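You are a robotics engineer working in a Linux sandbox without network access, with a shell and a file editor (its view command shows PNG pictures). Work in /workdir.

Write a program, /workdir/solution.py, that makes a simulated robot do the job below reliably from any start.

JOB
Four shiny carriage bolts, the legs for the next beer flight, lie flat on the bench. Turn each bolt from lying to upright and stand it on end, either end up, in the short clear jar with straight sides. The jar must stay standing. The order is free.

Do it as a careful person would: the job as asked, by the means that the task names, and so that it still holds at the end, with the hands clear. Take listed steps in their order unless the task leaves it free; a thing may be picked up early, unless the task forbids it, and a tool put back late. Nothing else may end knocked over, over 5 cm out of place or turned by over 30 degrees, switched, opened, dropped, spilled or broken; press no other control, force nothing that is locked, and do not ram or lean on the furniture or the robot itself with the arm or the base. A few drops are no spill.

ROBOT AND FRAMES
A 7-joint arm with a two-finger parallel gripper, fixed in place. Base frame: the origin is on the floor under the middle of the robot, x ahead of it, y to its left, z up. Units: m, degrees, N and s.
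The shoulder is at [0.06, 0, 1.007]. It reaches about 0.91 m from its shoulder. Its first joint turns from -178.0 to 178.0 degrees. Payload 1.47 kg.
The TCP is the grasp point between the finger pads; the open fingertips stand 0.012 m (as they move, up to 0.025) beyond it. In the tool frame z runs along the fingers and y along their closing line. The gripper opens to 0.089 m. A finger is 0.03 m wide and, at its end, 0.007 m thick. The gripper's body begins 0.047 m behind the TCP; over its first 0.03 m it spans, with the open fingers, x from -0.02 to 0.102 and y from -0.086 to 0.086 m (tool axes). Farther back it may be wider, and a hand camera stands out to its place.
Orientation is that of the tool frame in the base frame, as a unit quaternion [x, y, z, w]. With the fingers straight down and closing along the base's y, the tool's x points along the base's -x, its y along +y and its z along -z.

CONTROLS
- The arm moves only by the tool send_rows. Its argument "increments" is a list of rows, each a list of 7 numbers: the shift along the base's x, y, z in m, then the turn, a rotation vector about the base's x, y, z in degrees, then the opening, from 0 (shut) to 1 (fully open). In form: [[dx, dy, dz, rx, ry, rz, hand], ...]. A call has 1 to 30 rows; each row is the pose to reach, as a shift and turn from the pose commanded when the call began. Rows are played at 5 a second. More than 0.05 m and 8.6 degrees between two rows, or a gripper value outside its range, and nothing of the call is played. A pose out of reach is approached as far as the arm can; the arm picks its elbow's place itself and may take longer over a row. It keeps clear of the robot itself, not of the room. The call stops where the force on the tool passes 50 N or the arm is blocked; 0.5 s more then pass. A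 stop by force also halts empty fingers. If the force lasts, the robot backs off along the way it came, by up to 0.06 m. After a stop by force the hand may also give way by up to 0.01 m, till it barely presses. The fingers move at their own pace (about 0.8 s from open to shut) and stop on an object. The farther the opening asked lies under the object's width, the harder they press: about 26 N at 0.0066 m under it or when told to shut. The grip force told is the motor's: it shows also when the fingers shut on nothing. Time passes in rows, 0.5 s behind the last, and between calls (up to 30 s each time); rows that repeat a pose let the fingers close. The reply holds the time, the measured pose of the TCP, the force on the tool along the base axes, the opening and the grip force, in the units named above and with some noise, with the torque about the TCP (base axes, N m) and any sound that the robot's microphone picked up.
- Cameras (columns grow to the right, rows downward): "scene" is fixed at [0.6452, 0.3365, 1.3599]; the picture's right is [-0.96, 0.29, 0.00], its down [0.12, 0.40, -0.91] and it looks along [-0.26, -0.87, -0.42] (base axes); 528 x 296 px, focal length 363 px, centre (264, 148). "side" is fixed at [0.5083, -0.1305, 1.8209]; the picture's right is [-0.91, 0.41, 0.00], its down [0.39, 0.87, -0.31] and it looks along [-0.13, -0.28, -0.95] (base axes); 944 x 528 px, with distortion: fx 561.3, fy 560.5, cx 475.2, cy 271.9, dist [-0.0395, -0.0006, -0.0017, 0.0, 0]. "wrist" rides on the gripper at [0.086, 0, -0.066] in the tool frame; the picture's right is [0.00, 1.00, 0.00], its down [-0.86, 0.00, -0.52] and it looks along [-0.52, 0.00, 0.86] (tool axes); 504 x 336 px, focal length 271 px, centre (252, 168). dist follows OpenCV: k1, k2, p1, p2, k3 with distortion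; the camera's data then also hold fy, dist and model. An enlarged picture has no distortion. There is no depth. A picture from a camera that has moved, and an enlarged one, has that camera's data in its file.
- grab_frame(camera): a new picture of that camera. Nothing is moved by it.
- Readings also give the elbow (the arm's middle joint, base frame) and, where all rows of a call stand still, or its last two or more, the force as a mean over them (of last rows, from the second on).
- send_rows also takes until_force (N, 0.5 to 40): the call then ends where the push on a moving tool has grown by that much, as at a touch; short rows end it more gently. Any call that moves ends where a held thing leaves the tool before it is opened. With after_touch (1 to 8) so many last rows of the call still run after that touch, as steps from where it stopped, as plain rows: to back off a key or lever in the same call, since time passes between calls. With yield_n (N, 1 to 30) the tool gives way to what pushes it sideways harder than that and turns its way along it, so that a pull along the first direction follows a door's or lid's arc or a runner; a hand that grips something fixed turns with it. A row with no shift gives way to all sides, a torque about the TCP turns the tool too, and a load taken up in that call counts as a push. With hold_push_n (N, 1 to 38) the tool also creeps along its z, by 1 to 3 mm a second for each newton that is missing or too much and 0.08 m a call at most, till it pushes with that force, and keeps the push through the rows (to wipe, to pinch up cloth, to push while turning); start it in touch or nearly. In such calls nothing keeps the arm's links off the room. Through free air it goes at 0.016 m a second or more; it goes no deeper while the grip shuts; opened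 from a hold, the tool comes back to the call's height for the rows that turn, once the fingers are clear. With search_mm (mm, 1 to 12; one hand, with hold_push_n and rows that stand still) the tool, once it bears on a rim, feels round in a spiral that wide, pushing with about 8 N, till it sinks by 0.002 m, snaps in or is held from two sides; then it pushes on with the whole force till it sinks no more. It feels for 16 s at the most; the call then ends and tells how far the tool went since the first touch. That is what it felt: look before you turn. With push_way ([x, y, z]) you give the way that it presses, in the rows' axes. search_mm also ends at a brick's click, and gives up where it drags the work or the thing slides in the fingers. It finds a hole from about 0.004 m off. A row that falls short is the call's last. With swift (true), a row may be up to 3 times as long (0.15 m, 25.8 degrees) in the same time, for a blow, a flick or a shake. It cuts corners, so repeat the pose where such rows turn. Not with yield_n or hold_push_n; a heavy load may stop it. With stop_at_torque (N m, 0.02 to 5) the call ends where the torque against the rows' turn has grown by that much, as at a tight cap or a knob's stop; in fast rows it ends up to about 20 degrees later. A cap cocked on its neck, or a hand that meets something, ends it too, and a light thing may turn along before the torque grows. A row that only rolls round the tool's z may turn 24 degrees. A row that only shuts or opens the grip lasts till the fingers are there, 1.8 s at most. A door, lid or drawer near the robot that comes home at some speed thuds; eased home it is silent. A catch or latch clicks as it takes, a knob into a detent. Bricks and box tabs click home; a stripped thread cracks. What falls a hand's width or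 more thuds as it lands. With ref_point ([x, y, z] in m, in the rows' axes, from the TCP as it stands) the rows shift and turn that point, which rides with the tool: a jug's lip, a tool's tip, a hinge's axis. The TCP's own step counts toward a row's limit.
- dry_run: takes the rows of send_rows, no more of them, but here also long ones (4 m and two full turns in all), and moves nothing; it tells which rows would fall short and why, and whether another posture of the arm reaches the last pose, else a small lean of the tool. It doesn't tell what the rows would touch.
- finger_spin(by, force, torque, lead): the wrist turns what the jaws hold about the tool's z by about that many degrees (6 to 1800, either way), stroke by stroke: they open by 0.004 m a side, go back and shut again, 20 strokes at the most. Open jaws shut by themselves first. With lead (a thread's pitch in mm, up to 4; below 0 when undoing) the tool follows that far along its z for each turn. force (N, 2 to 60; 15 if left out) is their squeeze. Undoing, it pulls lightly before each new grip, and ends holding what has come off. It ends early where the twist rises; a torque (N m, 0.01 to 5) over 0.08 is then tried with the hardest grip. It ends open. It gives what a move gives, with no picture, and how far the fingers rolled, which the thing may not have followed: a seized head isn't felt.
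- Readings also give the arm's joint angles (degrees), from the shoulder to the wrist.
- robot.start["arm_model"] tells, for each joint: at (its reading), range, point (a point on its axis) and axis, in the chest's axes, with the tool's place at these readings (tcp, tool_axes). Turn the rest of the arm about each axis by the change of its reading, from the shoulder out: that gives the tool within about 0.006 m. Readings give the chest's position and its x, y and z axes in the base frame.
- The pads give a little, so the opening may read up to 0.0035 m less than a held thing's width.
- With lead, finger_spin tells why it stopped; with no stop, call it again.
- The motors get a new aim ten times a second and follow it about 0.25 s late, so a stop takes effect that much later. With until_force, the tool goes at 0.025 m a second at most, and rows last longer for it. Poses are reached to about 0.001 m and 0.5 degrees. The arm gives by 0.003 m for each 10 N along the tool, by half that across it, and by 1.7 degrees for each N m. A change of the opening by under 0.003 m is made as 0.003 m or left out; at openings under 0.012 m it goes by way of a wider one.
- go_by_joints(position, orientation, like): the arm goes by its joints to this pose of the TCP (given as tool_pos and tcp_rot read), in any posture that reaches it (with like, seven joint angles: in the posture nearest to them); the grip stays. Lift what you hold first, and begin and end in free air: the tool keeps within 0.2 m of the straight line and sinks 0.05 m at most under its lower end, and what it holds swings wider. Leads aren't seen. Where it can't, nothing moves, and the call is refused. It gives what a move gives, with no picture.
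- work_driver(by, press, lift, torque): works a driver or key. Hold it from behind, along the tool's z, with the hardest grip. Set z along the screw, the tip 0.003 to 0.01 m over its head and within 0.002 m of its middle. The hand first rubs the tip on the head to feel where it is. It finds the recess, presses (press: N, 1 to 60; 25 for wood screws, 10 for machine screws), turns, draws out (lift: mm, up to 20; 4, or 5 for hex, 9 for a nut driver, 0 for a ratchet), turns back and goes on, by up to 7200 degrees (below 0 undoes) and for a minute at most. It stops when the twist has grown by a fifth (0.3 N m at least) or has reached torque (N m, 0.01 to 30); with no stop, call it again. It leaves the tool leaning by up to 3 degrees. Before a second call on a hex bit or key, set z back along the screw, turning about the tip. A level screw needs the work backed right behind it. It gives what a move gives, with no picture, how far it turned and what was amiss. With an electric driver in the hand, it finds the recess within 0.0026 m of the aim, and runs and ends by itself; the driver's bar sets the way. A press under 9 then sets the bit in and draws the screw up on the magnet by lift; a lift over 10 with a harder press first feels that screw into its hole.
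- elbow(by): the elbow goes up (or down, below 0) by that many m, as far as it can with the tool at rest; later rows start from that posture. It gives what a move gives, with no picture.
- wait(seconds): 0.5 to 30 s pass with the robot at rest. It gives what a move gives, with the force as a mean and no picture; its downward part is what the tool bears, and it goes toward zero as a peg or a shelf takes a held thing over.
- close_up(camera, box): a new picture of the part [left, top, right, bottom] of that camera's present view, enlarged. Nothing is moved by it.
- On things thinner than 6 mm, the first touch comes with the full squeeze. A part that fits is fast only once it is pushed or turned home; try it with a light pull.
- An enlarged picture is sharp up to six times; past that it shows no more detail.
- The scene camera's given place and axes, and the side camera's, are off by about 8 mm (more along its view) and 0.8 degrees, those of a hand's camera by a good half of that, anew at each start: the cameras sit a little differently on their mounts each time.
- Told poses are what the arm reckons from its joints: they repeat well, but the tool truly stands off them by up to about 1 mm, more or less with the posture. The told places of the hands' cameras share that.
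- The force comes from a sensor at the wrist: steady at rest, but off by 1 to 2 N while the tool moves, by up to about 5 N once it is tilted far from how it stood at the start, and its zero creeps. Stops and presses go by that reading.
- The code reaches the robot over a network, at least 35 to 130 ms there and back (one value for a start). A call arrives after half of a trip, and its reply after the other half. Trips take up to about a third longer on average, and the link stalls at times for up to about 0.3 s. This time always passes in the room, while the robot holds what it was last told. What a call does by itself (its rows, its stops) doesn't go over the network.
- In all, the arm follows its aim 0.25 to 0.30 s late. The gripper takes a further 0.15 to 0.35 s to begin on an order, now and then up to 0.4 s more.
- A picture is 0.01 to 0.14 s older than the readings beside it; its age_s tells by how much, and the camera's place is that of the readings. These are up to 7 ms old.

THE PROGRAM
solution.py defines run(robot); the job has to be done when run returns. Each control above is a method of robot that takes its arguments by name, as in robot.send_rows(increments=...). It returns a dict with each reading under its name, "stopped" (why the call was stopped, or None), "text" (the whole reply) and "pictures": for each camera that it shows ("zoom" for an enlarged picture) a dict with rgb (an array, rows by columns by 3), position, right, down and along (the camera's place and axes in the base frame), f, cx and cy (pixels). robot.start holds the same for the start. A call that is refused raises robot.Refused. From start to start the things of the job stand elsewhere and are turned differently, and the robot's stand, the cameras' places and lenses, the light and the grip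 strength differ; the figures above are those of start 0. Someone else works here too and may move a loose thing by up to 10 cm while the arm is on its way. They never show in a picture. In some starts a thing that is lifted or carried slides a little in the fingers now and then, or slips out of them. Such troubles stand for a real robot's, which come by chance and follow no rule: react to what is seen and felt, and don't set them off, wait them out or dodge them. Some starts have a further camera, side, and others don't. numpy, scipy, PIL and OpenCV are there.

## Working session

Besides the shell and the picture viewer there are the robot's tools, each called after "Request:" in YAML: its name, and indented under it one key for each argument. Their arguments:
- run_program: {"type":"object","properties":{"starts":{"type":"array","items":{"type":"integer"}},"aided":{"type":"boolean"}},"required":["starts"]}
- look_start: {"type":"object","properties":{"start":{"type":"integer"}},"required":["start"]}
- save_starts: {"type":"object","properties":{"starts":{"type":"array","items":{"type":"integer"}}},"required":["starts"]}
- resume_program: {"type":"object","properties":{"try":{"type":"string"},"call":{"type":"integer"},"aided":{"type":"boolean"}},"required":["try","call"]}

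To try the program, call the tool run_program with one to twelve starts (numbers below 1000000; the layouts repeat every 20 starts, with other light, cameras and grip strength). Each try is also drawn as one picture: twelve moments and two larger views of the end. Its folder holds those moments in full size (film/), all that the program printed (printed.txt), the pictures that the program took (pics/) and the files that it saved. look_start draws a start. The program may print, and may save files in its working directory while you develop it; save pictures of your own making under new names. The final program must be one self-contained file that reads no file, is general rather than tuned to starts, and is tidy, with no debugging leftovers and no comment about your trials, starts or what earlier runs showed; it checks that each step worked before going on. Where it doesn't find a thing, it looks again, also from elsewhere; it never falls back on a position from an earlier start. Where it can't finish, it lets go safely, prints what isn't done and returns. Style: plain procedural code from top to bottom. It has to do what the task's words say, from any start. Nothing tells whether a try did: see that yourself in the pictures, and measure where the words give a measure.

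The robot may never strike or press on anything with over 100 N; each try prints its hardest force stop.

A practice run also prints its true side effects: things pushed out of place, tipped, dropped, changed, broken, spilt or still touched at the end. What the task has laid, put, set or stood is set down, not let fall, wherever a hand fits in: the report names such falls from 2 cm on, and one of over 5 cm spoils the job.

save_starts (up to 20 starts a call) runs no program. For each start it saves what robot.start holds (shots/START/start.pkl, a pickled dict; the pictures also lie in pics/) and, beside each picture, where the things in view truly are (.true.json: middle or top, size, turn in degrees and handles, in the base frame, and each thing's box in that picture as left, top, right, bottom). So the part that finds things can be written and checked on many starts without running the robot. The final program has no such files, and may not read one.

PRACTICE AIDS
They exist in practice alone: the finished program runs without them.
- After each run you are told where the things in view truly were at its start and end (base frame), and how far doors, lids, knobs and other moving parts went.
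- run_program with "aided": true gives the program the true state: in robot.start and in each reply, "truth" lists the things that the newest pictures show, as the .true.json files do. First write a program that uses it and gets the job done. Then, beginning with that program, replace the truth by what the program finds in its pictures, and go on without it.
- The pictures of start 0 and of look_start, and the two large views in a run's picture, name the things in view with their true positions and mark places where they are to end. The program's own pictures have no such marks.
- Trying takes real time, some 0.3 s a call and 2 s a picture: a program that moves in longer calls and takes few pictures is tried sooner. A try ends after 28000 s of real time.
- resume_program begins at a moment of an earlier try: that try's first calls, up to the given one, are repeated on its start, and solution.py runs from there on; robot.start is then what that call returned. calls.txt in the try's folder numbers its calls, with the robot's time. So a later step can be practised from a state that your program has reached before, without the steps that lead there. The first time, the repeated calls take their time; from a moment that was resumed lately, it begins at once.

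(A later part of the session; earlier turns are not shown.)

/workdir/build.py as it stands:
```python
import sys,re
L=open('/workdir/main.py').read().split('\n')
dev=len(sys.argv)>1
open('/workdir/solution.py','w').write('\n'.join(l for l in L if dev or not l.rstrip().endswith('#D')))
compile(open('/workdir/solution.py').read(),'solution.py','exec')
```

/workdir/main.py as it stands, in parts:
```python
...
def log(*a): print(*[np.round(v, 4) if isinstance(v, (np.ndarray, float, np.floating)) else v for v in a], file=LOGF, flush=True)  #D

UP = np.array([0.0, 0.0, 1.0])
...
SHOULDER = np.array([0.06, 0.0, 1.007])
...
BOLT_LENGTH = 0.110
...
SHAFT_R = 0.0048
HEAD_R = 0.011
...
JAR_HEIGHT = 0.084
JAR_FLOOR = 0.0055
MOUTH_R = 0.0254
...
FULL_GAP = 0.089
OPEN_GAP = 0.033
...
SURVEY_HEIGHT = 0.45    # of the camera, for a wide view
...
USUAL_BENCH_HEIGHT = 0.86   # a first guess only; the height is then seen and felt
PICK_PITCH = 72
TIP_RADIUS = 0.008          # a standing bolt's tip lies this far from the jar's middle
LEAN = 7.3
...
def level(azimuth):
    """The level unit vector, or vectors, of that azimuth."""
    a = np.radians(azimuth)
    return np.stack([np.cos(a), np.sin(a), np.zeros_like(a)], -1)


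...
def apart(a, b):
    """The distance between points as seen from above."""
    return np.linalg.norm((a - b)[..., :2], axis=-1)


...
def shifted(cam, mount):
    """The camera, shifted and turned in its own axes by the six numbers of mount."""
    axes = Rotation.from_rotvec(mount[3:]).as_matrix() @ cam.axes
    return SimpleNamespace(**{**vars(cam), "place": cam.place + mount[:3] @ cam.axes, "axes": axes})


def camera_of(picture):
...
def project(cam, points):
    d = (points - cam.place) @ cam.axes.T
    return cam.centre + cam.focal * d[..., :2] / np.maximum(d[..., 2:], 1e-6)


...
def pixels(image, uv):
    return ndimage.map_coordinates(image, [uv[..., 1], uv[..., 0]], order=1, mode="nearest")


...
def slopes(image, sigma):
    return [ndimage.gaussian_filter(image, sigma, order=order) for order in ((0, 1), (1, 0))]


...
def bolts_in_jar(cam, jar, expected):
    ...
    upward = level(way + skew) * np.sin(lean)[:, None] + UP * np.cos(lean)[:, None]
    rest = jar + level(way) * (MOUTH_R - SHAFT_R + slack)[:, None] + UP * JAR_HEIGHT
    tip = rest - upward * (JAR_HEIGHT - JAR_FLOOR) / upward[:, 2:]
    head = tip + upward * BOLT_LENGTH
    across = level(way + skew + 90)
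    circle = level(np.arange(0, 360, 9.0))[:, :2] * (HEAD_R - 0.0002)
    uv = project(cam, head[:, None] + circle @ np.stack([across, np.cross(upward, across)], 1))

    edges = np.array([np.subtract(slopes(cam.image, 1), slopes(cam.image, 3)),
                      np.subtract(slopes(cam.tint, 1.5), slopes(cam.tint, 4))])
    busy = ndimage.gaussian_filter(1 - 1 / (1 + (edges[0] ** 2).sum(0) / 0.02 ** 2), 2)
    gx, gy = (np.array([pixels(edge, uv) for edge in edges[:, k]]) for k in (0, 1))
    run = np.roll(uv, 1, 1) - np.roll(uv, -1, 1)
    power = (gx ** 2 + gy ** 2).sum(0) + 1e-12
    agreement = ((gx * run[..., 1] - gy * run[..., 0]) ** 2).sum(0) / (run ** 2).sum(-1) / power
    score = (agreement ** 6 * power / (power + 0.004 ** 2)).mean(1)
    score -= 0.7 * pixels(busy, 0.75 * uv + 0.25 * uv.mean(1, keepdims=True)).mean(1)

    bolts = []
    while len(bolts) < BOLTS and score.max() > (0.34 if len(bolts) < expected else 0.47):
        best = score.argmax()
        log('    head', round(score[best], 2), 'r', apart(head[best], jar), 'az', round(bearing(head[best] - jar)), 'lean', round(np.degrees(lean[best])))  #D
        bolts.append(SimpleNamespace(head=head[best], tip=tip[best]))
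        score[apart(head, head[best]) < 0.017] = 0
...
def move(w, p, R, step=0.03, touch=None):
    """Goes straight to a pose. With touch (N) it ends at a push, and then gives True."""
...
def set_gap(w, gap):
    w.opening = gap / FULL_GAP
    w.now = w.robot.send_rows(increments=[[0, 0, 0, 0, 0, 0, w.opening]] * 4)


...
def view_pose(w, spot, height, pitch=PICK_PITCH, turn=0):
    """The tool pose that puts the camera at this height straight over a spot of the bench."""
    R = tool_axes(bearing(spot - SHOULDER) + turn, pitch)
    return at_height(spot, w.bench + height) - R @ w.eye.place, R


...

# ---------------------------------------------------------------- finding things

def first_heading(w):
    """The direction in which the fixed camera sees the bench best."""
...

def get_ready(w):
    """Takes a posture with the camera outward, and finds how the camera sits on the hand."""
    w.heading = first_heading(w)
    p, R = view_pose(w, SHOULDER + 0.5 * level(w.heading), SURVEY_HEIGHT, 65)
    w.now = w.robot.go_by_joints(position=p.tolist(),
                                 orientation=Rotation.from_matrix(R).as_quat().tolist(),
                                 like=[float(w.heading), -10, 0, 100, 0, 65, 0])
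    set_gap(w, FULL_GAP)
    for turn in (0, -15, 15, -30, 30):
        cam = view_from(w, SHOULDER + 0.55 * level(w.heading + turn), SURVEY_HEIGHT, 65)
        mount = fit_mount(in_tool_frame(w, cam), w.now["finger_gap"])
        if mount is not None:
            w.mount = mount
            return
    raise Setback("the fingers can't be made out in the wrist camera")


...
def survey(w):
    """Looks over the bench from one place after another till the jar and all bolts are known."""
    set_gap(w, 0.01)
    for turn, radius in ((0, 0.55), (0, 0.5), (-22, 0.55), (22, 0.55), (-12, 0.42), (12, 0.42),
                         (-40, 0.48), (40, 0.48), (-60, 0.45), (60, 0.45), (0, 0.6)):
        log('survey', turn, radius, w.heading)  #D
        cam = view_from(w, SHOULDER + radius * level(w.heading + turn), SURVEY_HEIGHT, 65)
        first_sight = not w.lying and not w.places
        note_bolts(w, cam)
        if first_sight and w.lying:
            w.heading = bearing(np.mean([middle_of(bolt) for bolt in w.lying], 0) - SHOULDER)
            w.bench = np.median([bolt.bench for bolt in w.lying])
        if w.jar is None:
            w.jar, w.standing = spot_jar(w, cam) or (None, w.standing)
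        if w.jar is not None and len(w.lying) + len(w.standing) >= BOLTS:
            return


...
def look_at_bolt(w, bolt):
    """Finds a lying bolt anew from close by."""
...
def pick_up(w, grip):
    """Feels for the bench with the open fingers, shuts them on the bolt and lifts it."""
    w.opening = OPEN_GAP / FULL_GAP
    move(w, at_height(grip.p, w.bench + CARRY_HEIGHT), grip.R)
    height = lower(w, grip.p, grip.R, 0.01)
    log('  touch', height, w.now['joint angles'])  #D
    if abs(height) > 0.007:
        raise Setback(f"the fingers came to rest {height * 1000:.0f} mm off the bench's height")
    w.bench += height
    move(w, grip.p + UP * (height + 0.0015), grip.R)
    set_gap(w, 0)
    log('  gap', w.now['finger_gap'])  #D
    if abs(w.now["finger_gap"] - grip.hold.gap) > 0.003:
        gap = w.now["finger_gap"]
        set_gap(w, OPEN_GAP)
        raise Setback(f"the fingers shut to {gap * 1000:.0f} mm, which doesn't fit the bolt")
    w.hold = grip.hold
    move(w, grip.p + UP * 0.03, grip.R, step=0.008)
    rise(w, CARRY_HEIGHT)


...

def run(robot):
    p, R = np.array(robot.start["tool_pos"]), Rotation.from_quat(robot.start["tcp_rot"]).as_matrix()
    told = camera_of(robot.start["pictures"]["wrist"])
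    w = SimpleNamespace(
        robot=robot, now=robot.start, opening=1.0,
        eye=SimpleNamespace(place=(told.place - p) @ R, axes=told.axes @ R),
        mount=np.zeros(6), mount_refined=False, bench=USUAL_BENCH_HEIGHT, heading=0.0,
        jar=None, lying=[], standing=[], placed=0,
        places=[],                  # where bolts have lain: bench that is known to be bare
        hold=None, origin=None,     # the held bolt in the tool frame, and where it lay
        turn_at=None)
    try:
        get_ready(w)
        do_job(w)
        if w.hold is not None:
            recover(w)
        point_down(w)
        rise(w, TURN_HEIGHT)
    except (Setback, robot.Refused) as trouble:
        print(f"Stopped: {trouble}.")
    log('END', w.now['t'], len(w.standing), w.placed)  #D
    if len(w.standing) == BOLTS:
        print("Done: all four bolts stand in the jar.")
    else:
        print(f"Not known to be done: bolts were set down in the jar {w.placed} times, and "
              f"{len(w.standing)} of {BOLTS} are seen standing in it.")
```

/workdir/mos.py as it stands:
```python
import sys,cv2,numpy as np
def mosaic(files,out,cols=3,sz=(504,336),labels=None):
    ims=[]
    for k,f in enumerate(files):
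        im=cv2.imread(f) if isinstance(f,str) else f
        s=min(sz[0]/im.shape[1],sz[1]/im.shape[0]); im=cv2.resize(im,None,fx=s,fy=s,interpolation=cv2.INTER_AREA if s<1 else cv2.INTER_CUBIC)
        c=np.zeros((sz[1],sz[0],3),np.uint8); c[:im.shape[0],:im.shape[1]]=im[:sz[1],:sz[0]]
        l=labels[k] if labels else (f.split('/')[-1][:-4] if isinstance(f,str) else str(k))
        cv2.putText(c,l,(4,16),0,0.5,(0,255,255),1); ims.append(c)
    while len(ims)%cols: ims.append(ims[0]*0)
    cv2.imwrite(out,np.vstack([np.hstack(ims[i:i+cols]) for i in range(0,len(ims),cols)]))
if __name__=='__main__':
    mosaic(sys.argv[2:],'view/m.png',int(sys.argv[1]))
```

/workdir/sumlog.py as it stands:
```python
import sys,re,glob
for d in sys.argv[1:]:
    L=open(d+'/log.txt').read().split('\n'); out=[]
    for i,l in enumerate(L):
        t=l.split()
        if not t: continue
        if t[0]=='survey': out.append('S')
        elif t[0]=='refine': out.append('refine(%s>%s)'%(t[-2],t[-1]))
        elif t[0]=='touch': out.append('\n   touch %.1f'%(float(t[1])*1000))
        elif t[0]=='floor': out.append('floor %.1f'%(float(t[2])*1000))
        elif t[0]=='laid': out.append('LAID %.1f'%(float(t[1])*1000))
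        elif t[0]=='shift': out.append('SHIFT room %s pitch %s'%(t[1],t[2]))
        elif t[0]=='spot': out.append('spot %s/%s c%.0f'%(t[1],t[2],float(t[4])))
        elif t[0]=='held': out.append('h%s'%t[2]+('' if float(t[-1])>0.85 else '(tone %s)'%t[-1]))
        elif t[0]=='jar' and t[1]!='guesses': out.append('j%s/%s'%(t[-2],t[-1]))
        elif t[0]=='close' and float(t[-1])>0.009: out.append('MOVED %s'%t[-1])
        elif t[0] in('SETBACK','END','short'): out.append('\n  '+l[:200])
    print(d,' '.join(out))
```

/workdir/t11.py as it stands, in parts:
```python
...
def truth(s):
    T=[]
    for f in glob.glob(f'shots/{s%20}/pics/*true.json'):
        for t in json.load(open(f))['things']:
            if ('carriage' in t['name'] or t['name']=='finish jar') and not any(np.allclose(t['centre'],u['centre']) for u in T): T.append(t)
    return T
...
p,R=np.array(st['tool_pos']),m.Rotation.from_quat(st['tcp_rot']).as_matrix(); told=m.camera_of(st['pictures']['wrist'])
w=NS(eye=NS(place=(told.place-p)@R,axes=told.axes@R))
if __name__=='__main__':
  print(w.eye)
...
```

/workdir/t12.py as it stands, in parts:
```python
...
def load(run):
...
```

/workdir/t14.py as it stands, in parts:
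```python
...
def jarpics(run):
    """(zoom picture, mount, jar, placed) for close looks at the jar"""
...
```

```bash
cd /workdir && python3 t14.py '012_*' > jar012.txt; python3 - <<'EOF'
import pickle,os
D=pickle.load(open('/workdir/jarpics.pkl','rb'))
L=D['012_start53']; print([l[0] for l in L])
os.system('cd /workdir; python3 mos.py 2 '+' '.join('runs/012_start53/pics/'+L[i][0] for i in (2,3,6,-1)))
EOF
cat jar012.txt | cut -c1-200; for r in runs/012_*; do echo $r; grep "touch\|floor" $r/log.txt | sed 's/^ *\([a-z]*\).*\[\(.*,.*,.*,.*,.*,.*,[^]]*\)\].*/\1 \2/' | awk '{printf "%s(%d %d %d %d %d %d %d) ", substr($1,1,1),$2,$3,$4,$5,$6,$7,$8} END{print ""}'; done
```

```text
['054_zoom.png', '071_zoom.png', '095_zoom.png', '111_zoom.png', '133_zoom.png', '148_zoom.png', '169_zoom.png', '183_zoom.png', '204_zoom.png']
012_start41 [[0.2, 1.0], [-0.6, -0.6], [0.6, -0.2], [-0.6, -1.0], [-0.6, -0.6], [0.2, 0.6], [-1.0, 0.6], [-0.6, -1.0], [-0.2, -2.2]]
012_start45 [[0.2, 0.2], [-1.4, -0.2], [0.2, -0.2], [0.6, 0.2], [0.2, 0.6], [0.6, 0.2], [0.6, -0.2], [-1.4, -0.2], [0.2, -0.2]]
012_start47 [[1.4, -0.2], [1.0, 1.0], [1.0, 0.2], [-0.2, -0.2], [-0.6, 1.0], [-0.6, -0.2], [0.6, 1.4], [0.6, 1.0], [-0.2, -0.6]]
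012_start48 [[1.0, 1.0], [0.2, -0.2], [1.0, -0.2], [1.4, 1.0], [1.0, -0.2], [1.4, 1.0], [1.0, -0.6], [0.2, -0.2], [1.0, -0.6]]
012_start49 [[1.4, -0.2], [0.6, -1.8], [1.8, -0.2], [0.6, -1.8], [-0.6, -1.0], [1.0, -0.2], [-0.2, -0.6], [0.6, -1.8], [1.0, -1.8]]
012_start50 [[1.0, -0.2], [1.0, 0.2], [0.6, -0.6], [0.2, -0.6], [-1.0, 0.6], [-0.6, -0.6], [0.2, 1.0], [0.6, 0.6], [-0.2, -0.6]]
012_start51 [[0.6, 1.0], [0.2, 1.0], [0.6, -0.2], [0.2, 1.0], [0.6, 1.4], [0.2, 0.6], [1.4, 1.4], [0.2, 1.0], [0.2, -0.2]]
012_start52 [[1.0, 1.0], [0.2, 0.2], [1.4, 0.2], [-0.2, -0.2], [-0.6, 1.0], [1.4, 1.0], [1.0, 1.8], [1.4, 1.0], [1.4, 0.2]]
012_start53 [[0.6, -0.2], [0.6, -0.6], [0.6, -1.0], [0.6, -0.6], [0.6, -0.2], [-0.6, -1.0], [2.2, -1.0], [0.6, -0.6], [1.0, -0.2]]
012_start54 [[-0.6, -0.6], [0.2, 0.2], [-0.2, 0.2], [0.6, 0.2], [-0.6, 0.6], [-0.2, -0.6], [0.2, 0.2], [-0.6, -1.0], [-0.6, -1.0], [-0.6, 0.2]]
runs/012_start41
t(-68 8 3 126 11 28 -30) f(-30 -2 30 129 -52 79 -51) t(-61 18 -16 112 24 36 -50) f(-11 24 16 100 -50 109 -45) t(-27 10 6 123 -17 30 37) f(6 -18 1 150 -69 71 -44) t(-6 4 -27 132 -1 25 12) f(44 13 -33 124 -55 92 -42) 
runs/012_start45
t(-89 5 14 129 15 30 -43) f(-56 -2 32 131 -53 85 -47) t(-94 -5 67 139 -2 25 20) f(-53 28 36 101 -55 118 -38) t(-126 -17 112 127 13 30 23) f(-68 -26 50 153 -59 62 -44) t(-87 17 31 112 -11 53 -5) t(-89 6 14 129 15 30 -42) f(-53 13 43 124 -61 106 -33) 
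runs/012_start47
t(-36 8 23 126 -23 32 49) f(-1 0 0 128 -56 84 -49) t(-27 -3 -33 140 7 25 -23) f(7 25 -9 100 -46 105 -50) t(-29 8 -45 128 28 32 -51) f(0 -14 7 150 -73 75 -38) t(-9 16 -21 111 7 53 9) t(-2 7 -11 127 -14 31 42) f(39 13 -32 124 -55 92 -42) 
runs/012_start48
t(-76 17 0 113 16 35 -44) f(-37 2 8 126 -58 81 -50) t(-36 4 1 131 -7 26 16) f(-15 28 -15 97 -46 102 -53) t(-15 10 -6 123 -11 29 32) f(2 -13 -24 148 -80 78 -37) t(-26 33 -44 94 26 62 -33) t(-37 23 -43 111 40 41 -60) f(16 15 -38 123 -57 87 -43) 
runs/012_start49
t(-53 4 0 132 6 26 -14) f(-16 4 25 125 -61 81 -49) t(-46 10 -21 124 20 30 -38) f(3 28 8 95 -54 107 -50) t(-6 19 -4 110 -14 36 44) f(24 -10 -11 147 -81 73 -38) t(6 33 -40 93 23 62 4) t(1 7 -54 131 18 27 -22) f(39 14 -22 122 -61 89 -42) 
runs/012_start50
t(-36 15 20 117 -24 34 46) f(-15 5 0 122 -62 77 -53) t(-37 6 -22 129 14 27 -25) f(-1 31 -15 93 -48 99 -57) t(-38 16 -35 118 31 35 -50) f(-12 -9 0 146 -84 67 -38) t(-3 28 -33 98 17 59 2) t(9 15 -27 118 -2 31 32) f(53 31 -67 122 -48 70 -54) 
runs/012_start51
t(-44 6 15 129 -13 27 26) f(-30 2 -13 126 -58 81 -50) t(-16 14 0 117 -16 33 41) f(-10 23 -34 109 -47 89 -57) t(-19 7 -39 129 19 28 -30) f(5 -28 -43 148 -81 80 -45) t(-27 45 -57 86 39 70 -46) t(39 17 -68 128 22 29 0) f(104 -18 -133 121 -70 106 -35) 
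runs/012_start52
t(-63 13 5 119 5 29 -18) f(-25 2 12 125 -58 76 -53) t(-54 21 -17 108 23 36 -42) f(-8 27 -3 94 -47 102 -54) t(-11 22 -8 107 -8 35 32) f(13 -11 -20 147 -83 74 -38) t(9 19 -41 118 14 30 5) f(59 50 -79 116 -20 70 -69) 
runs/012_start53
t(-34 9 11 125 -16 29 34) f(-16 0 -17 129 -55 85 -47) t(-14 19 2 110 -18 36 46) f(0 11 -31 121 -52 88 -53) t(-19 15 -49 123 33 34 -47) f(-14 -15 -10 151 -74 81 -36) t(-11 5 -42 132 13 26 -19) f(29 32 -62 118 -36 87 -50) 
runs/012_start54
t(-49 7 20 128 -15 28 28) f(-29 3 -4 125 -59 80 -51) t(-19 14 3 117 -17 33 41) f(-9 30 -26 97 -43 98 -56) t(-37 16 -36 118 31 35 -50) f(-6 -11 -21 147 -81 76 -38) t(-7 42 -64 96 41 67 -37) t(-15 27 -62 116 49 44 -62) f(100 -27 -116 120 -76 113 -35) f(110 -19 -129 120 -71 105 -38) 
```

View /workdir/view/m.png

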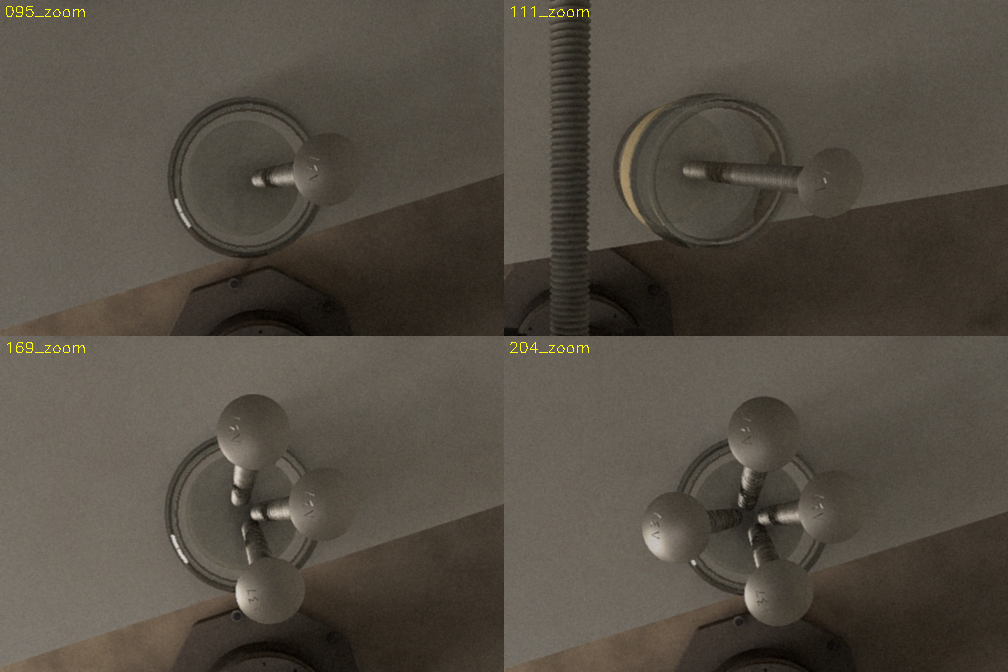

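View /workdir/runs/012_start54/film.png

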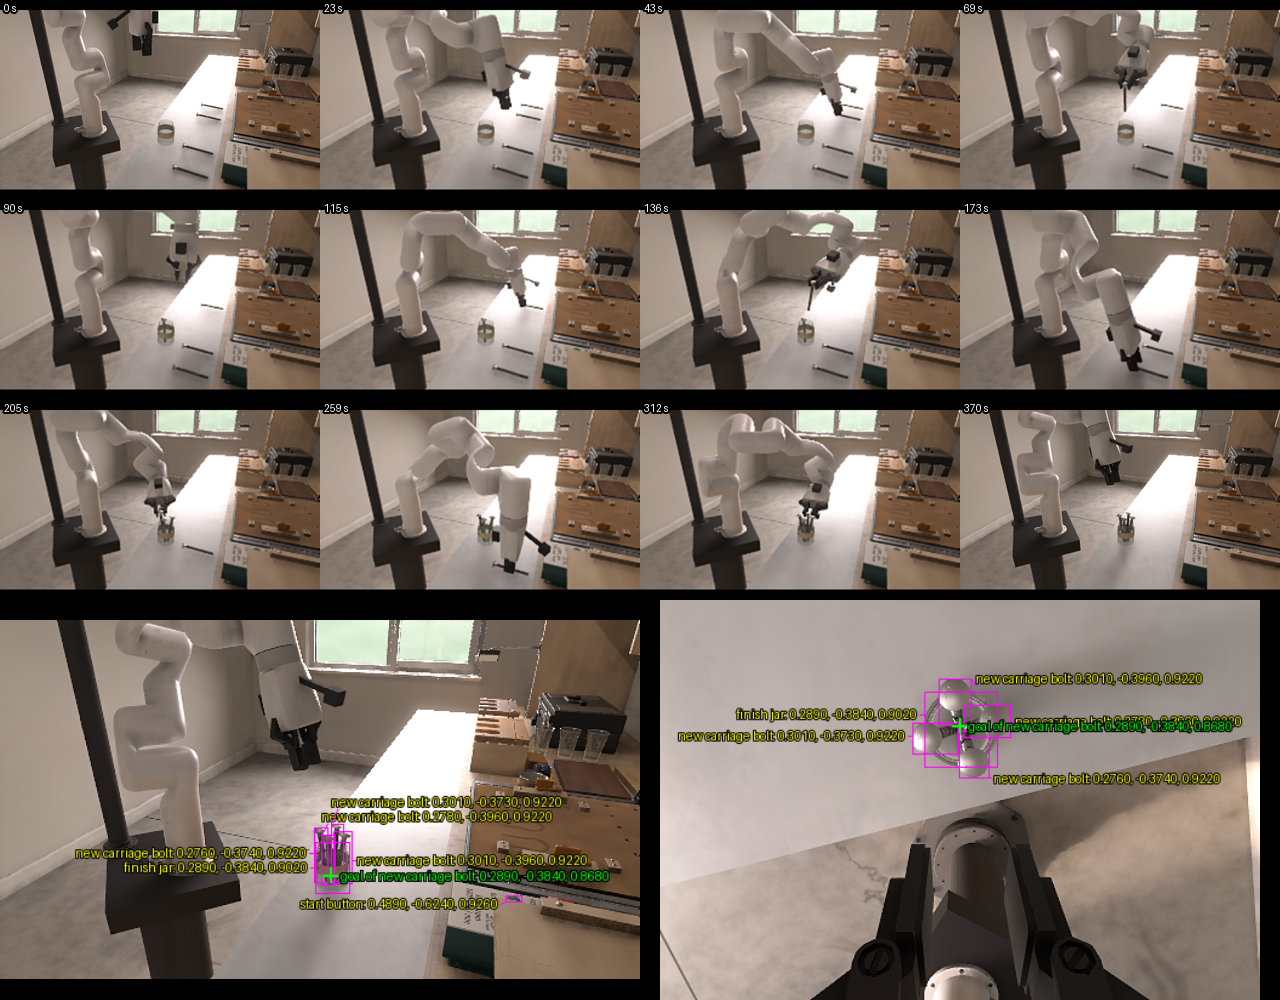

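```bash
cd /workdir && cat > t16.py <<'EOF'
from t11 import *
from scipy import ndimage
from main import *
from multiprocessing import Pool
def scores(cam,jar,sig,ts,bw,pw,bs):
    way, lean, skew, slack = (g.ravel() for g in np.meshgrid(
        np.arange(0, 360, 1.5), np.radians([3, 7, 11, 16, 21, 25, 29]), [-30, 0, 30],
        np.arange(-0.0028, 0.0022, 0.0007)))
    upward = level(way + skew) * np.sin(lean)[:, None] + UP * np.cos(lean)[:, None]
    rest = jar + level(way) * (MOUTH_R - SHAFT_R + slack)[:, None] + UP * JAR_HEIGHT
    tip = rest - upward * (JAR_HEIGHT - JAR_FLOOR) / upward[:, 2:]
    head = tip + upward * BOLT_LENGTH
    across = level(way + skew + 90)
    circle = level(np.arange(0, 360, 9.0))[:, :2] * (HEAD_R - 0.0002)
    uv = project(cam, head[:, None] + circle @ np.stack([across, np.cross(upward, across)], 1))
    edges = np.array([np.subtract(slopes(cam.image, sig), slopes(cam.image, 3*sig)),
                      ts*np.subtract(slopes(cam.tint, 1.5*sig), slopes(cam.tint, 4*sig))])
    busy = ndimage.gaussian_filter(1 - 1 / (1 + (edges[0] ** 2).sum(0) / bs ** 2), 2)
    gx, gy = (np.array([pixels(edge, uv) for edge in edges[:, k]]) for k in (0, 1))
    run = np.roll(uv, 1, 1) - np.roll(uv, -1, 1)
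    power = (gx ** 2 + gy ** 2).sum(0) + 1e-12
    agreement = ((gx * run[..., 1] - gy * run[..., 0]) ** 2).sum(0) / (run ** 2).sum(-1) / power
    score = (agreement ** 6 * power / (power + pw ** 2)).mean(1)
    score -= bw * pixels(busy, 0.75 * uv + 0.25 * uv.mean(1, keepdims=True)).mean(1)
    res=[]
    for k in range(5):
        b=score.argmax(); res.append(round(score[b],2)); score[apart(head,head[b])<0.017]=-1
    return res
D=pickle.load(open('jarpics.pkl','rb'))
J=[]
for r,L in D.items():
    N=[0,0,1,1,2,2,3,3,4] if len(L)==9 else [0,0,1,1,2,2,3,3,3,4]
    for (f,P,mount,jar,tj),n in zip(L,N):
        if r=='008_start24': continue
        J.append((r,f,P,mount,jar,n))
def job(a):
    i,par=a; r,f,P,mount,jar,n=J[i]
    return scores(shifted(camera_of(P),mount),jar,*par)
if __name__=='__main__':
  with Pool(os.cpu_count()) as p:
    for par in [(1,1,.7,.004,.02),(1.5,1,.7,.003,.014),(1.5,.5,.7,.002,.014),(2,.5,.7,.002,.01),(2,1,.7,.0015,.01),(1.5,.5,1.0,.002,.02),(2,.5,1.0,.0015,.014)]:
        R=p.map(job,[(i,par) for i in range(len(J))])
        T=sorted((R[i][j[5]-1],j[0][4:],j[1][:3]) for i,j in enumerate(J) if j[5]>0)
        F=sorted(((R[i][j[5]],j[0][4:],j[1][:3],j[5]) for i,j in enumerate(J)),reverse=True)
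        print(par,'\n  true',[float(t[0]) for t in T[:12]],T[0][1:],'\n  false',[float(t[0]) for t in F[:12]],F[0][1:],'n>0',[float(t[0]) for t in F if t[3]>0][:6])
EOF
nproc; time python3 t16.py
```

```text
2
(1, 1, 0.7, 0.004, 0.02) 
  true [0.3, 0.3, 0.34, 0.36, 0.38, 0.39, 0.4, 0.43, 0.43, 0.44, 0.47, 0.47] ('start53', '111') 
  false [0.39, 0.39, 0.38, 0.35, 0.34, 0.34, 0.33, 0.33, 0.31, 0.31, 0.31, 0.3] ('start45', '048', 0) n>0 [0.3, 0.3, 0.27, 0.27, 0.27, 0.26]
(1.5, 1, 0.7, 0.003, 0.014) 
  true [0.4, 0.4, 0.41, 0.43, 0.44, 0.47, 0.48, 0.48, 0.48, 0.5, 0.5, 0.5] ('start53', '111') 
  false [0.39, 0.38, 0.38, 0.37, 0.37, 0.37, 0.37, 0.35, 0.33, 0.31, 0.31, 0.31] ('start45', '048', 0) n>0 [0.29, 0.27, 0.26, 0.26, 0.26, 0.25]
(1.5, 0.5, 0.7, 0.002, 0.014) 
  true [0.41, 0.43, 0.44, 0.44, 0.45, 0.48, 0.48, 0.48, 0.49, 0.49, 0.49, 0.51] ('start53', '204') 
  false [0.45, 0.44, 0.44, 0.42, 0.41, 0.41, 0.4, 0.38, 0.38, 0.38, 0.38, 0.37] ('start45', '048', 0) n>0 [0.33, 0.32, 0.32, 0.31, 0.31, 0.3]
(2, 0.5, 0.7, 0.002, 0.01) 
  true [0.38, 0.38, 0.38, 0.39, 0.39, 0.4, 0.4, 0.4, 0.41, 0.41, 0.41, 0.42] ('start52', '148') 
  false [0.43, 0.39, 0.39, 0.39, 0.38, 0.38, 0.37, 0.36, 0.36, 0.35, 0.35, 0.35] ('start49', '049', 0) n>0 [0.32, 0.31, 0.29, 0.29, 0.27, 0.27]
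(2, 1, 0.7, 0.0015, 0.01) 
  true [0.38, 0.38, 0.39, 0.4, 0.4, 0.4, 0.4, 0.41, 0.41, 0.42, 0.42, 0.42] ('start52', '148') 
  false [0.44, 0.42, 0.41, 0.4, 0.4, 0.4, 0.39, 0.39, 0.37, 0.37, 0.36, 0.35] ('start49', '049', 0) n>0 [0.3, 0.3, 0.3, 0.29, 0.29, 0.28]
(1.5, 0.5, 1.0, 0.002, 0.02) 
  true [0.43, 0.45, 0.46, 0.46, 0.47, 0.48, 0.49, 0.49, 0.49, 0.5, 0.51, 0.51] ('start53', '204') 
  false [0.45, 0.44, 0.44, 0.43, 0.41, 0.41, 0.4, 0.39, 0.39, 0.39, 0.39, 0.37] ('start45', '048', 0) n>0 [0.34, 0.33, 0.32, 0.31, 0.31, 0.3]
(2, 0.5, 1.0, 0.0015, 0.014) 
  true [0.35, 0.36, 0.36, 0.36, 0.37, 0.38, 0.38, 0.38, 0.38, 0.39, 0.39, 0.4] ('start52', '148') 
  false [0.46, 0.43, 0.42, 0.42, 0.41, 0.41, 0.4, 0.4, 0.39, 0.39, 0.39, 0.39] ('start49', '049', 0) n>0 [0.35, 0.32, 0.31, 0.31, 0.3, 0.3]
real	3m49.154s
user	7m0.234s
sys	0m22.755s
```

```bash
cd /workdir && python3 - <<'EOF'
s=open('main.py').read()
def rep(a,b):
    global s
    assert s.count(a)==1,(a,s.count(a))
    s=s.replace(a,b)
rep('''np.subtract(slopes(cam.image, 1), slopes(cam.image, 3)),
                      np.subtract(slopes(cam.tint, 1.5), slopes(cam.tint, 4))])''','''np.subtract(slopes(cam.image, 1.5), slopes(cam.image, 4.5)),
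                      np.subtract(slopes(cam.tint, 2.25), slopes(cam.tint, 6))])''')
rep(".sum(0) / 0.02 ** 2), 2)",".sum(0) / 0.014 ** 2), 2)")
rep("(power + 0.004 ** 2)","(power + 0.003 ** 2)")
rep('''def get_ready(w):
    """Takes a posture with the camera outward, and finds how the camera sits on the hand."""
    w.heading = first_heading(w)
    p, R = view_pose(w, SHOULDER + 0.5 * level(w.heading), SURVEY_HEIGHT, 65)
    w.now = w.robot.go_by_joints(position=p.tolist(),
                                 orientation=Rotation.from_matrix(R).as_quat().tolist(),
                                 like=[float(w.heading), -10, 0, 100, 0, 65, 0])
    set_gap(w, FULL_GAP)
''','''def get_ready(w):
    """Turns to the bench, and finds how the camera sits on the hand."""
    w.heading = first_heading(w)
    take_plain_posture(w)
    set_gap(w, FULL_GAP)
''')
rep('''# ---------------------------------------------------------------- finding things
''','''def take_plain_posture(w):
    """Goes high over the bench, with the elbow up and the camera outward."""
    p, R = view_pose(w, SHOULDER + 0.5 * level(w.heading), SURVEY_HEIGHT, SURVEY_PITCH)
    w.now = w.robot.go_by_joints(position=p.tolist(),
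                                 orientation=Rotation.from_matrix(R).as_quat().tolist(),
                                 like=[float(w.heading), -10, 0, 100, 0, 65, 0])


# ---------------------------------------------------------------- finding things
''')
s=s.replace("SURVEY_HEIGHT, 65)","SURVEY_HEIGHT, SURVEY_PITCH)")
rep("PICK_PITCH = 72\n","SURVEY_PITCH = 65\nPICK_PITCH = 72\n")
rep('''    w.opening = OPEN_GAP / FULL_GAP
    bolt = look_at_bolt(w, bolt)
''','''    w.opening = OPEN_GAP / FULL_GAP
    if abs(w.now["joint angles"][2]) > 20:      # the elbow has wandered to one side
        move(w, *view_pose(w, SHOULDER + 0.5 * level(w.heading), SURVEY_HEIGHT, SURVEY_PITCH))
        take_plain_posture(w)
        log('  posture', w.now['t'], w.now['joint angles'])  #D
    bolt = look_at_bolt(w, bolt)
''')
rep('''((0, 0.55), (0, 0.5), (-22, 0.55), (22, 0.55), (-12, 0.42), (12, 0.42),
                         (-40, 0.48), (40, 0.48), (-60, 0.45), (60, 0.45), (0, 0.6))''','''((0, 0.55), (-12, 0.42), (12, 0.42), (22, 0.55), (-22, 0.55), (-40, 0.48),
                         (-60, 0.45), (-20, 0.33), (20, 0.33), (60, 0.45), (40, 0.48), (0, 0.6))''')
open('main.py','w').write(s)
EOF
cat > inject.py <<'EOF'
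"""dev: python3 inject.py -> solution.py with faults chosen by layout (jar position hash unavailable, so by FAULTS[start key])"""
import sys,re
s=open('/workdir/main.py').read()
s=s.replace('def run(robot):','def run_real(robot):').replace('    try:\n        get_ready(w)','    robot.w = w\n    try:\n        get_ready(w)')
s+='''

FAULTS = %s
class Faulty:
    def __init__(self, robot):
        self.r, self.start, self.Refused, self.w = robot, robot.start, robot.Refused, None
        T = robot.start['truth']
        self.faults = None
        self.count = {}
    def __getattr__(self, name): return getattr(self.r, name)
    def send_rows(self, increments, **k):
        import inspect
        w = self.w
        names = [f.function for f in inspect.stack()[1:6]]
        if self.faults is None and w.jar is not None:
            key = min(FAULTS, key=lambda j: np.hypot(j[0] - w.jar[0], j[1] - w.jar[1]))
            self.faults = list(FAULTS[key])
        for f in list(self.faults or []):
            kind, where, placed, nth, arg = f
            if where in names and w.placed == placed and (kind != 'drop' or w.hold is not None):
                self.count[f] = self.count.get(f, 0) + 1
                if self.count[f] == nth:
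                    self.faults.remove(f)
                    log('SETBACK INJECT', f, w.now['t'], w.now['tool_pos'])
                    if kind == 'drop':
                        n = max(1, int(len(increments) * arg))
                        rows = increments[:n]
                        self.r.send_rows(increments=rows, **k)
                        self.r.send_rows(increments=[[0, 0, 0, 0, 0, 0, 0.4]] * 2)
                        r = self.r.send_rows(increments=[[0, 0, 0, 0, 0, 0, 0]] * 3)
                        r['stopped'] = 'the held thing left the tool'
                        return r
                    if kind == 'jar':
                        w.jar = w.jar + np.array([*arg, 0])
                        for b in w.standing: b.head, b.tip = b.head + np.array([*arg, 0]), b.tip + np.array([*arg, 0])
                    if kind == 'bolts':
                        for b in w.lying: b.head = b.head + np.array([*arg, 0])
        return self.r.send_rows(increments=increments, **k)
def run(robot):
    run_real(Faulty(robot))
'''
import pickle,glob,json,numpy as np
from t11 import truth
F=eval(sys.argv[1])
FF={tuple([t['centre'][:2] for t in truth(k) if t['name']=='finish jar'][0]):v for k,v in F.items()}
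open('/workdir/solution.py','w').write(s%repr(FF) if False else s.replace('FAULTS = %s','FAULTS = '+repr(FF)))
EOF
python3 inject.py "{1:[('drop','pick_up',0,1,1.0),('drop','look_at_jar',2,1,0.6)], 4:[('drop','pick_up',1,2,0.8),('jar','stand_in_jar',2,2,(0.05,0.05))], 12:[('drop','stand_in_jar',1,3,0.5),('bolts','stand_in_jar',2,1,(-0.05,0.03))], 9:[('drop','stand_in_jar',0,3,1.0),('jar','stand_in_jar',1,2,(0.02,0.0))]}"
```

```text
(no output)
```

Request:
run_program:
  starts: [21,24,52,49]
  aided: true

```text
start 21: the program ran to its end; ended at 463 s after 432 calls; force stops 0; side effects: spare bolt is still touched; picture: runs/013_start21/film.png
truly, at the start (base frame, m): new carriage bolt middle [0.602, -0.249, 0.868], turned -135.0 degrees; finish jar middle [0.433, -0.177, 0.902], turned 88.0 degrees; new carriage bolt middle [0.518, -0.334, 0.868], turned -135.0 degrees; new carriage bolt middle [0.334, -0.517, 0.868], turned -135.0 degrees; new carriage bolt middle [0.249, -0.602, 0.868], turned -135.0 degrees
truly, at the end (base frame, m): new carriage bolt middle [0.185, 0.016, 0.081], turned -118.0 degrees; finish jar middle [0.433, -0.177, 0.902], turned 88.0 degrees; new carriage bolt middle [0.417, -0.174, 0.922], turned 7.0 degrees; new carriage bolt middle [0.429, -0.194, 0.922], turned -4.0 degrees; new carriage bolt middle [0.449, -0.184, 0.922], turned -44.0 degrees
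truly, parts that move: start button slides from 0 (shut) to 3 (open) mm: -0 at the start, -0 to -0 on the way, -0 at the end; stop button slides from 0 (shut) to 5 (open) mm: 0 at the start, 0 to 0 on the way, 0 at the end; router power switch turns from 0 (shut) to 90 (open) degrees: 0 at the start, 0 to 0 on the way, 0 at the end; program dial turns from 0 (shut) to 90 (open) degrees: 0 at the start, 0 to 0 on the way, 0 at the end; second hold-down clamp turns from 0 (shut) to 90 (open) degrees: 0 at the start, 0 to 0 on the way, 0 at the end; first hold-down clamp turns from 0 (shut) to 90 (open) degrees: 0 at the start, 0 to 0 on the way, 0 at the end; top supply drawer slides from 0 (shut) to 360 (open) mm: 0 at the start, 0 to 0 on the way, 0 at the end
Setback: the bolt has left the fingers.
Setback: the bolt has left the fingers.
Setback: the arm fell short of its pose.
Setback: the arm fell short of its pose.
Setback: the arm fell short of its pose.
Setback: the arm fell short of its pose.
Setback: the arm fell short of its pose.
Setback: the arm fell short of its pose.
Setback: the arm fell short of its pose.
Setback: the arm fell short of its pose.
Setback: the arm fell short of its pose.
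Setback: the arm fell short of its pose.
Setback: the arm fell short of its pose.
Setback: the arm fell short of its pose.
Setback: the arm fell short of its pose.
Setback: the arm fell short of its pose.
Setback: the arm fell short of its pose.
Not known to be done: bolts were set down in the jar 3 times, and 3 of 4 are seen standing in it.

start 24: the program ran to its end; ended at 346 s after 189 calls; force stops 0; side effects: none; picture: runs/013_start24/film.png
truly, at the start (base frame, m): new carriage bolt middle [0.638, -0.213, 0.868], turned -135.0 degrees; finish jar middle [0.489, -0.431, 0.902], turned -135.0 degrees; new carriage bolt middle [0.553, -0.298, 0.868], turned -135.0 degrees; new carriage bolt middle [0.369, -0.482, 0.868], turned -135.0 degrees; new carriage bolt middle [0.284, -0.567, 0.868], turned -135.0 degrees
truly, at the end (base frame, m): new carriage bolt middle [0.494, -0.415, 0.922], turned -15.0 degrees; finish jar middle [0.489, -0.431, 0.902], turned -135.0 degrees; new carriage bolt middle [0.473, -0.428, 0.922], turned -10.0 degrees; new carriage bolt middle [0.483, -0.447, 0.922], turned -14.0 degrees; new carriage bolt middle [0.505, -0.437, 0.922], turned 9.0 degrees; start button middle [0.489, -0.624, 0.926], slid to -0.0 (shut 0.0, open 0.003); stop button middle [0.447, -0.666, 0.935], slid to 0.0 (shut 0.0, open 0.005); second hold-down clamp middle [0.656, -0.592, 0.948], turned to 0.0 degrees (shut 0.0, open 90.0); router power switch middle [0.534, -0.668, 0.932], turned to 0.0 degrees (shut 0.0, open 90.0); program dial middle [0.496, -0.706, 0.932], turned to 0.0 degrees (shut 0.0, open 90.0)
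truly, parts that move: start button slides from 0 (shut) to 3 (open) mm: -0 at the start, -0 to -0 on the way, -0 at the end; stop button slides from 0 (shut) to 5 (open) mm: 0 at the start, 0 to 0 on the way, 0 at the end; router power switch turns from 0 (shut) to 90 (open) degrees: 0 at the start, 0 to 0 on the way, 0 at the end; second hold-down clamp turns from 0 (shut) to 90 (open) degrees: 0 at the start, 0 to 0 on the way, 0 at the end; program dial turns from 0 (shut) to 90 (open) degrees: 0 at the start, 0 to 0 on the way, 0 at the end; first hold-down clamp turns from 0 (shut) to 90 (open) degrees: 0 at the start, 0 to 0 on the way, 0 at the end; router spindle slides from 0 (shut) to 67 (open) mm: 0 at the start, 0 to 0 on the way, 0 at the end; inner cupboard door turns from 0 (shut) to 100 (open) degrees: 0 at the start, 0 to 0 on the way, 0 at the end
Setback: the bolt has left the fingers.
Done: all four bolts stand in the jar.

start 52: the program ran to its end; ended at 407 s after 218 calls; force stops 0; side effects: none; picture: runs/013_start52/film.png
truly, at the start (base frame, m): new carriage bolt middle [0.673, -0.249, 0.868], turned -135.0 degrees; finish jar middle [0.42, -0.28, 0.902], turned -80.0 degrees; new carriage bolt middle [0.588, -0.334, 0.868], turned -135.0 degrees; new carriage bolt middle [0.404, -0.517, 0.868], turned -135.0 degrees; new carriage bolt middle [0.32, -0.602, 0.868], turned -135.0 degrees
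truly, at the end (base frame, m): new carriage bolt middle [0.435, -0.287, 0.922], turned -43.0 degrees; finish jar middle [0.42, -0.28, 0.902], turned -80.0 degrees; new carriage bolt middle [0.405, -0.274, 0.922], turned -2.0 degrees; new carriage bolt middle [0.413, -0.296, 0.922], turned -34.0 degrees; new carriage bolt middle [0.426, -0.265, 0.922], turned 132.0 degrees
truly, parts that move: start button slides from 0 (shut) to 3 (open) mm: -0 at the start, -0 to -0 on the way, -0 at the end; stop button slides from 0 (shut) to 5 (open) mm: 0 at the start, 0 to 0 on the way, 0 at the end; router power switch turns from 0 (shut) to 90 (open) degrees: 0 at the start, 0 to 0 on the way, 0 at the end; program dial turns from 0 (shut) to 90 (open) degrees: 0 at the start, 0 to 0 on the way, 0 at the end; second hold-down clamp turns from 0 (shut) to 90 (open) degrees: 0 at the start, 0 to 0 on the way, 0 at the end; first hold-down clamp turns from 0 (shut) to 90 (open) degrees: 0 at the start, 0 to 0 on the way, 0 at the end; top supply drawer slides from 0 (shut) to 360 (open) mm: 0 at the start, 0 to 0 on the way, 0 at the end
Setback: the bolt has left the fingers.
Setback: a bolt isn't where it was.
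Done: all four bolts stand in the jar.

start 49: the program ran to its end; ended at 574 s after 731 calls; force stops 0; side effects: none; picture: runs/013_start49/film.png
truly, at the start (base frame, m): new carriage bolt middle [0.673, -0.178, 0.868], turned -135.0 degrees; finish jar middle [0.489, -0.138, 0.902], turned 60.0 degrees; new carriage bolt middle [0.588, -0.263, 0.868], turned -135.0 degrees; new carriage bolt middle [0.404, -0.447, 0.868], turned -135.0 degrees; new carriage bolt middle [0.32, -0.532, 0.868], turned -135.0 degrees
truly, at the end (base frame, m): new carriage bolt middle [0.506, -0.141, 0.922], turned -24.0 degrees; finish jar middle [0.489, -0.139, 0.902], turned 60.0 degrees; new carriage bolt middle [0.473, -0.14, 0.922], turned 18.0 degrees; new carriage bolt middle [0.448, -0.249, 0.917], turned -2.0 degrees; new carriage bolt middle [0.488, -0.156, 0.922], turned -3.0 degrees; start button middle [0.525, -0.588, 0.926], slid to -0.0 (shut 0.0, open 0.003); second hold-down clamp middle [0.691, -0.557, 0.948], turned to 0.0 degrees (shut 0.0, open 90.0); stop button middle [0.482, -0.631, 0.935], slid to 0.0 (shut 0.0, open 0.005); router power switch middle [0.569, -0.633, 0.932], turned to 0.0 degrees (shut 0.0, open 90.0); program dial middle [0.531, -0.671, 0.932], turned to 0.0 degrees (shut 0.0, open 90.0)
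truly, parts that move: start button slides from 0 (shut) to 3 (open) mm: -0 at the start, -0 to -0 on the way, -0 at the end; stop button slides from 0 (shut) to 5 (open) mm: 0 at the start, 0 to 0 on the way, 0 at the end; second hold-down clamp turns from 0 (shut) to 90 (open) degrees: 0 at the start, 0 to 0 on the way, 0 at the end; router power switch turns from 0 (shut) to 90 (open) degrees: 0 at the start, 0 to 0 on the way, 0 at the end; program dial turns from 0 (shut) to 90 (open) degrees: 0 at the start, 0 to 0 on the way, 0 at the end; top supply drawer slides from 0 (shut) to 360 (open) mm: 0 at the start, 0 to 0 on the way, 0 at the end
Setback: the bolt has left the fingers.
Setback: there is no room for the hand at a bolt.
Setback: there is no room for the hand at a bolt.
Setback: there is no room for the hand at a bolt.
Not known to be done: bolts were set down in the jar 3 times, and 3 of 4 are seen standing in it.
```

```bash
cd /workdir && python3 sumlog.py runs/013_* | cut -c1-330 | awk '!seen[substr($0,1,30)]++ || /touch/' | head -70; grep -m3 "short" runs/013_start21/log.txt | cut -c1-700; grep -h posture runs/013_start24/log.txt
```

```text
runs/013_start21 S j0.19/0 j0.1/0 j0.04/0 S j0.22/0 j0.05/0 j0.06/0 S j0.51/0 refine(0.001>0.0004) j0.53/0 
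   touch 0.1 
  SETBACK INJECT ('drop', 'pick_up', 0, 1, 1.0) 61.8 [0.2968, -0.4795, 0.8895] 
  SETBACK 67.1 the bolt has left the fingers j0.55/0 S j0.54/0 
   touch -0.0 j0.43/0 h68.4 spot 0/0 c0 h67.6 h67.1 floor -0.9 j0.49/1 
   touch -0.3 j0.42/1 h68.3 spot 85/-30 c1 h63.3 h63.4 floor -1.4 j0.36/2 
   touch 0.3 
  SETBACK INJECT ('drop', 'look_at_jar', 2, 1, 0.6) 240.7 [0.5644, -0.2108, 1.0455] 
  SETBACK 245.9 the bolt has left the fingers j0.36/2 S S S S S S S S S S S S j0.37/2 
   touch -0.2 j0.36/2 h68.3 spot -90/20 c1 h68.2 h68.1 floor -1.2 j0.28/3 S S S S S S S S 
    short t: 429.1 
  SETBACK 429.1 the arm fell short of its pose 
    short t: 432.1 
  SETBACK 432.1 the arm fell short of its pose 
    short t: 434.5 
  SETBACK 434.5 the arm fell short of its pose 
    short t: 436.9 
  SETBACK 436.9 the arm fell short of its pose 
    short t: 439.3 
  SETBACK 439.3 the arm fell short of its pose 
    short t: 441.6 
  SETBACK 441.6 the arm fell short of its pose 
    short t: 444.1 
  SETBACK 444.1 the arm fell short of its pose 
    short t: 446.4 
  SETBACK 446.4 the arm fell short of its pose 
    short t: 448.9 
  SETBACK 448.9 the arm fell short of its pose 
    short t: 451.2 
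  SETBACK 451.2 the arm fell short of its pose 
    short t: 453.6 
  SETBACK 453.6 the arm fell short of its pose 
    short t: 456.0 
  SETBACK 456.0 the arm fell short of its pose 
    short t: 458.4 
  SETBACK 458.4 the arm fell short of its pose 
    short t: 460.8 
  SETBACK 460.8 the arm fell short of its pose 
    short t: 463.2 
  SETBACK 463.2 the arm fell short of its pose 
  END 463.2 3 3
runs/013_start24 S j0.55/0 refine(0.0022>0.0006) j0.63/0 
   touch 0.2 j0.53/0 h69.4 spot 0/0 c0 h67.9 h67.9 floor -1.9 j0.57/1 
   touch 0.2 
  SETBACK 121.5 the bolt has left the fingers j0.56/1 S j0.56/1 
   touch -0.3 j0.48/1 h69.3 spot 85/-20 c1 h62.2 h62.1 floor -2.0 
  SETBACK INJECT ('jar', 'stand_in_jar', 2, 2, (0.05, 0.05)) 188.8 [0.5256, -0.4274, 1.0165] j0.04/0 j0.39/2 j0.5/2 j0.46/2 
   touch 0.1 j0.41/2 h63.4 spot -85/20 c1 h62.0 h61.9 h61.8 floor -1.1 j0.32/3 
   touch -0.1 j0.35/3 h63.4 spot -180/0 c3 h62.5 h62.7 floor -1.8 j0.25/4 
  END 345.9 4 4
runs/013_start49 S j0.33/0 refine(0.0011>0.0004) j0.61/0 
   touch -0.3 j0.55/0 h68.6 spot 0/0 c0 
  SETBACK INJECT ('drop', 'stand_in_jar', 0, 3, 1.0) 59.5 [0.448, -0.2314, 1.111] 
  SETBACK 65.8 the bolt has left the fingers j0.6/0 S S S S S S S S j0.6/0 
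   touch -0.2 j0.55/0 h68.3 spot 0/0 c0 h67.9 h67.7 floor -2.1 
   touch 0.1 j0.48/1 h68.1 spot 85/-20 c1 h68.2 h68.0 floor -2.3 j0.43/2 SHIFT room -0.0049 pitch 90 
  SETBACK 248.6 there is no room for the hand at a bolt j0.42/2 S S S S S S S S j0.42/2 SHIFT room -0.005 pitch 90 
  SETBACK 299.0 there is no room for the hand at a bolt j0.42/2 S S S S S S S S j0.44/2 SHIFT room -0.0053 pitch 90 
  SETBACK 350.1 there is no room for the hand at a bolt j0.42/2 S S S S S S S S S S S S j0.42/2 SHIFT room 0.067 pitch 90 
   touch -0.4 LAID -0.5 
   touch 0.5 j0.43/2 h68.9 spot -85/20 c1 h68.7 h68.8 floor -1.4 j0.34/3 S S S S S S S S S S S S 
  END 571.7 3 3
runs/013_start52 S j0.47/0 refine(0.0005>0.0004) j0.61/0 
   touch -0.0 j0.57/0 h68.4 spot 0/0 c0 h59.4 h58.7 floor -1.6 j0.53/1 
   touch -0.3 j0.52/1 h64.7 spot 85/-20 c1 
  SETBACK 129.3 the bolt has left the fingers j0.52/1 S j0.52/1 
   touch -0.1 j0.5/1 h64.1 spot 85/-20 c1 h63.5 h63.4 floor -1.8 
  SETBACK INJECT ('bolts', 'stand_in_jar', 2, 1, (-0.05, 0.03)) 191.9 [0.4529, -0.2766, 0.9758] j0.42/2 
  SETBACK 212.7 a bolt isn't where it was j0.42/2 S j0.42/2 
   touch 0.0 j0.43/2 h68.1 spot -85/20 c1 h64.3 h64.4 floor -0.9 j0.32/3 SHIFT room 0.0901 pitch 90 
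  short t: 429.1
out of reach, approached as far as the arm can: row 1 (row 1: the arm would meet the robot's body; short by 0.026 m and 4.0 degrees)
SETBACK 429.1 the arm fell short of its pose
  posture 214.0 [-43.3, -21.5, -1.4, 106.7, -0.5, 69.7, 0.2]
```

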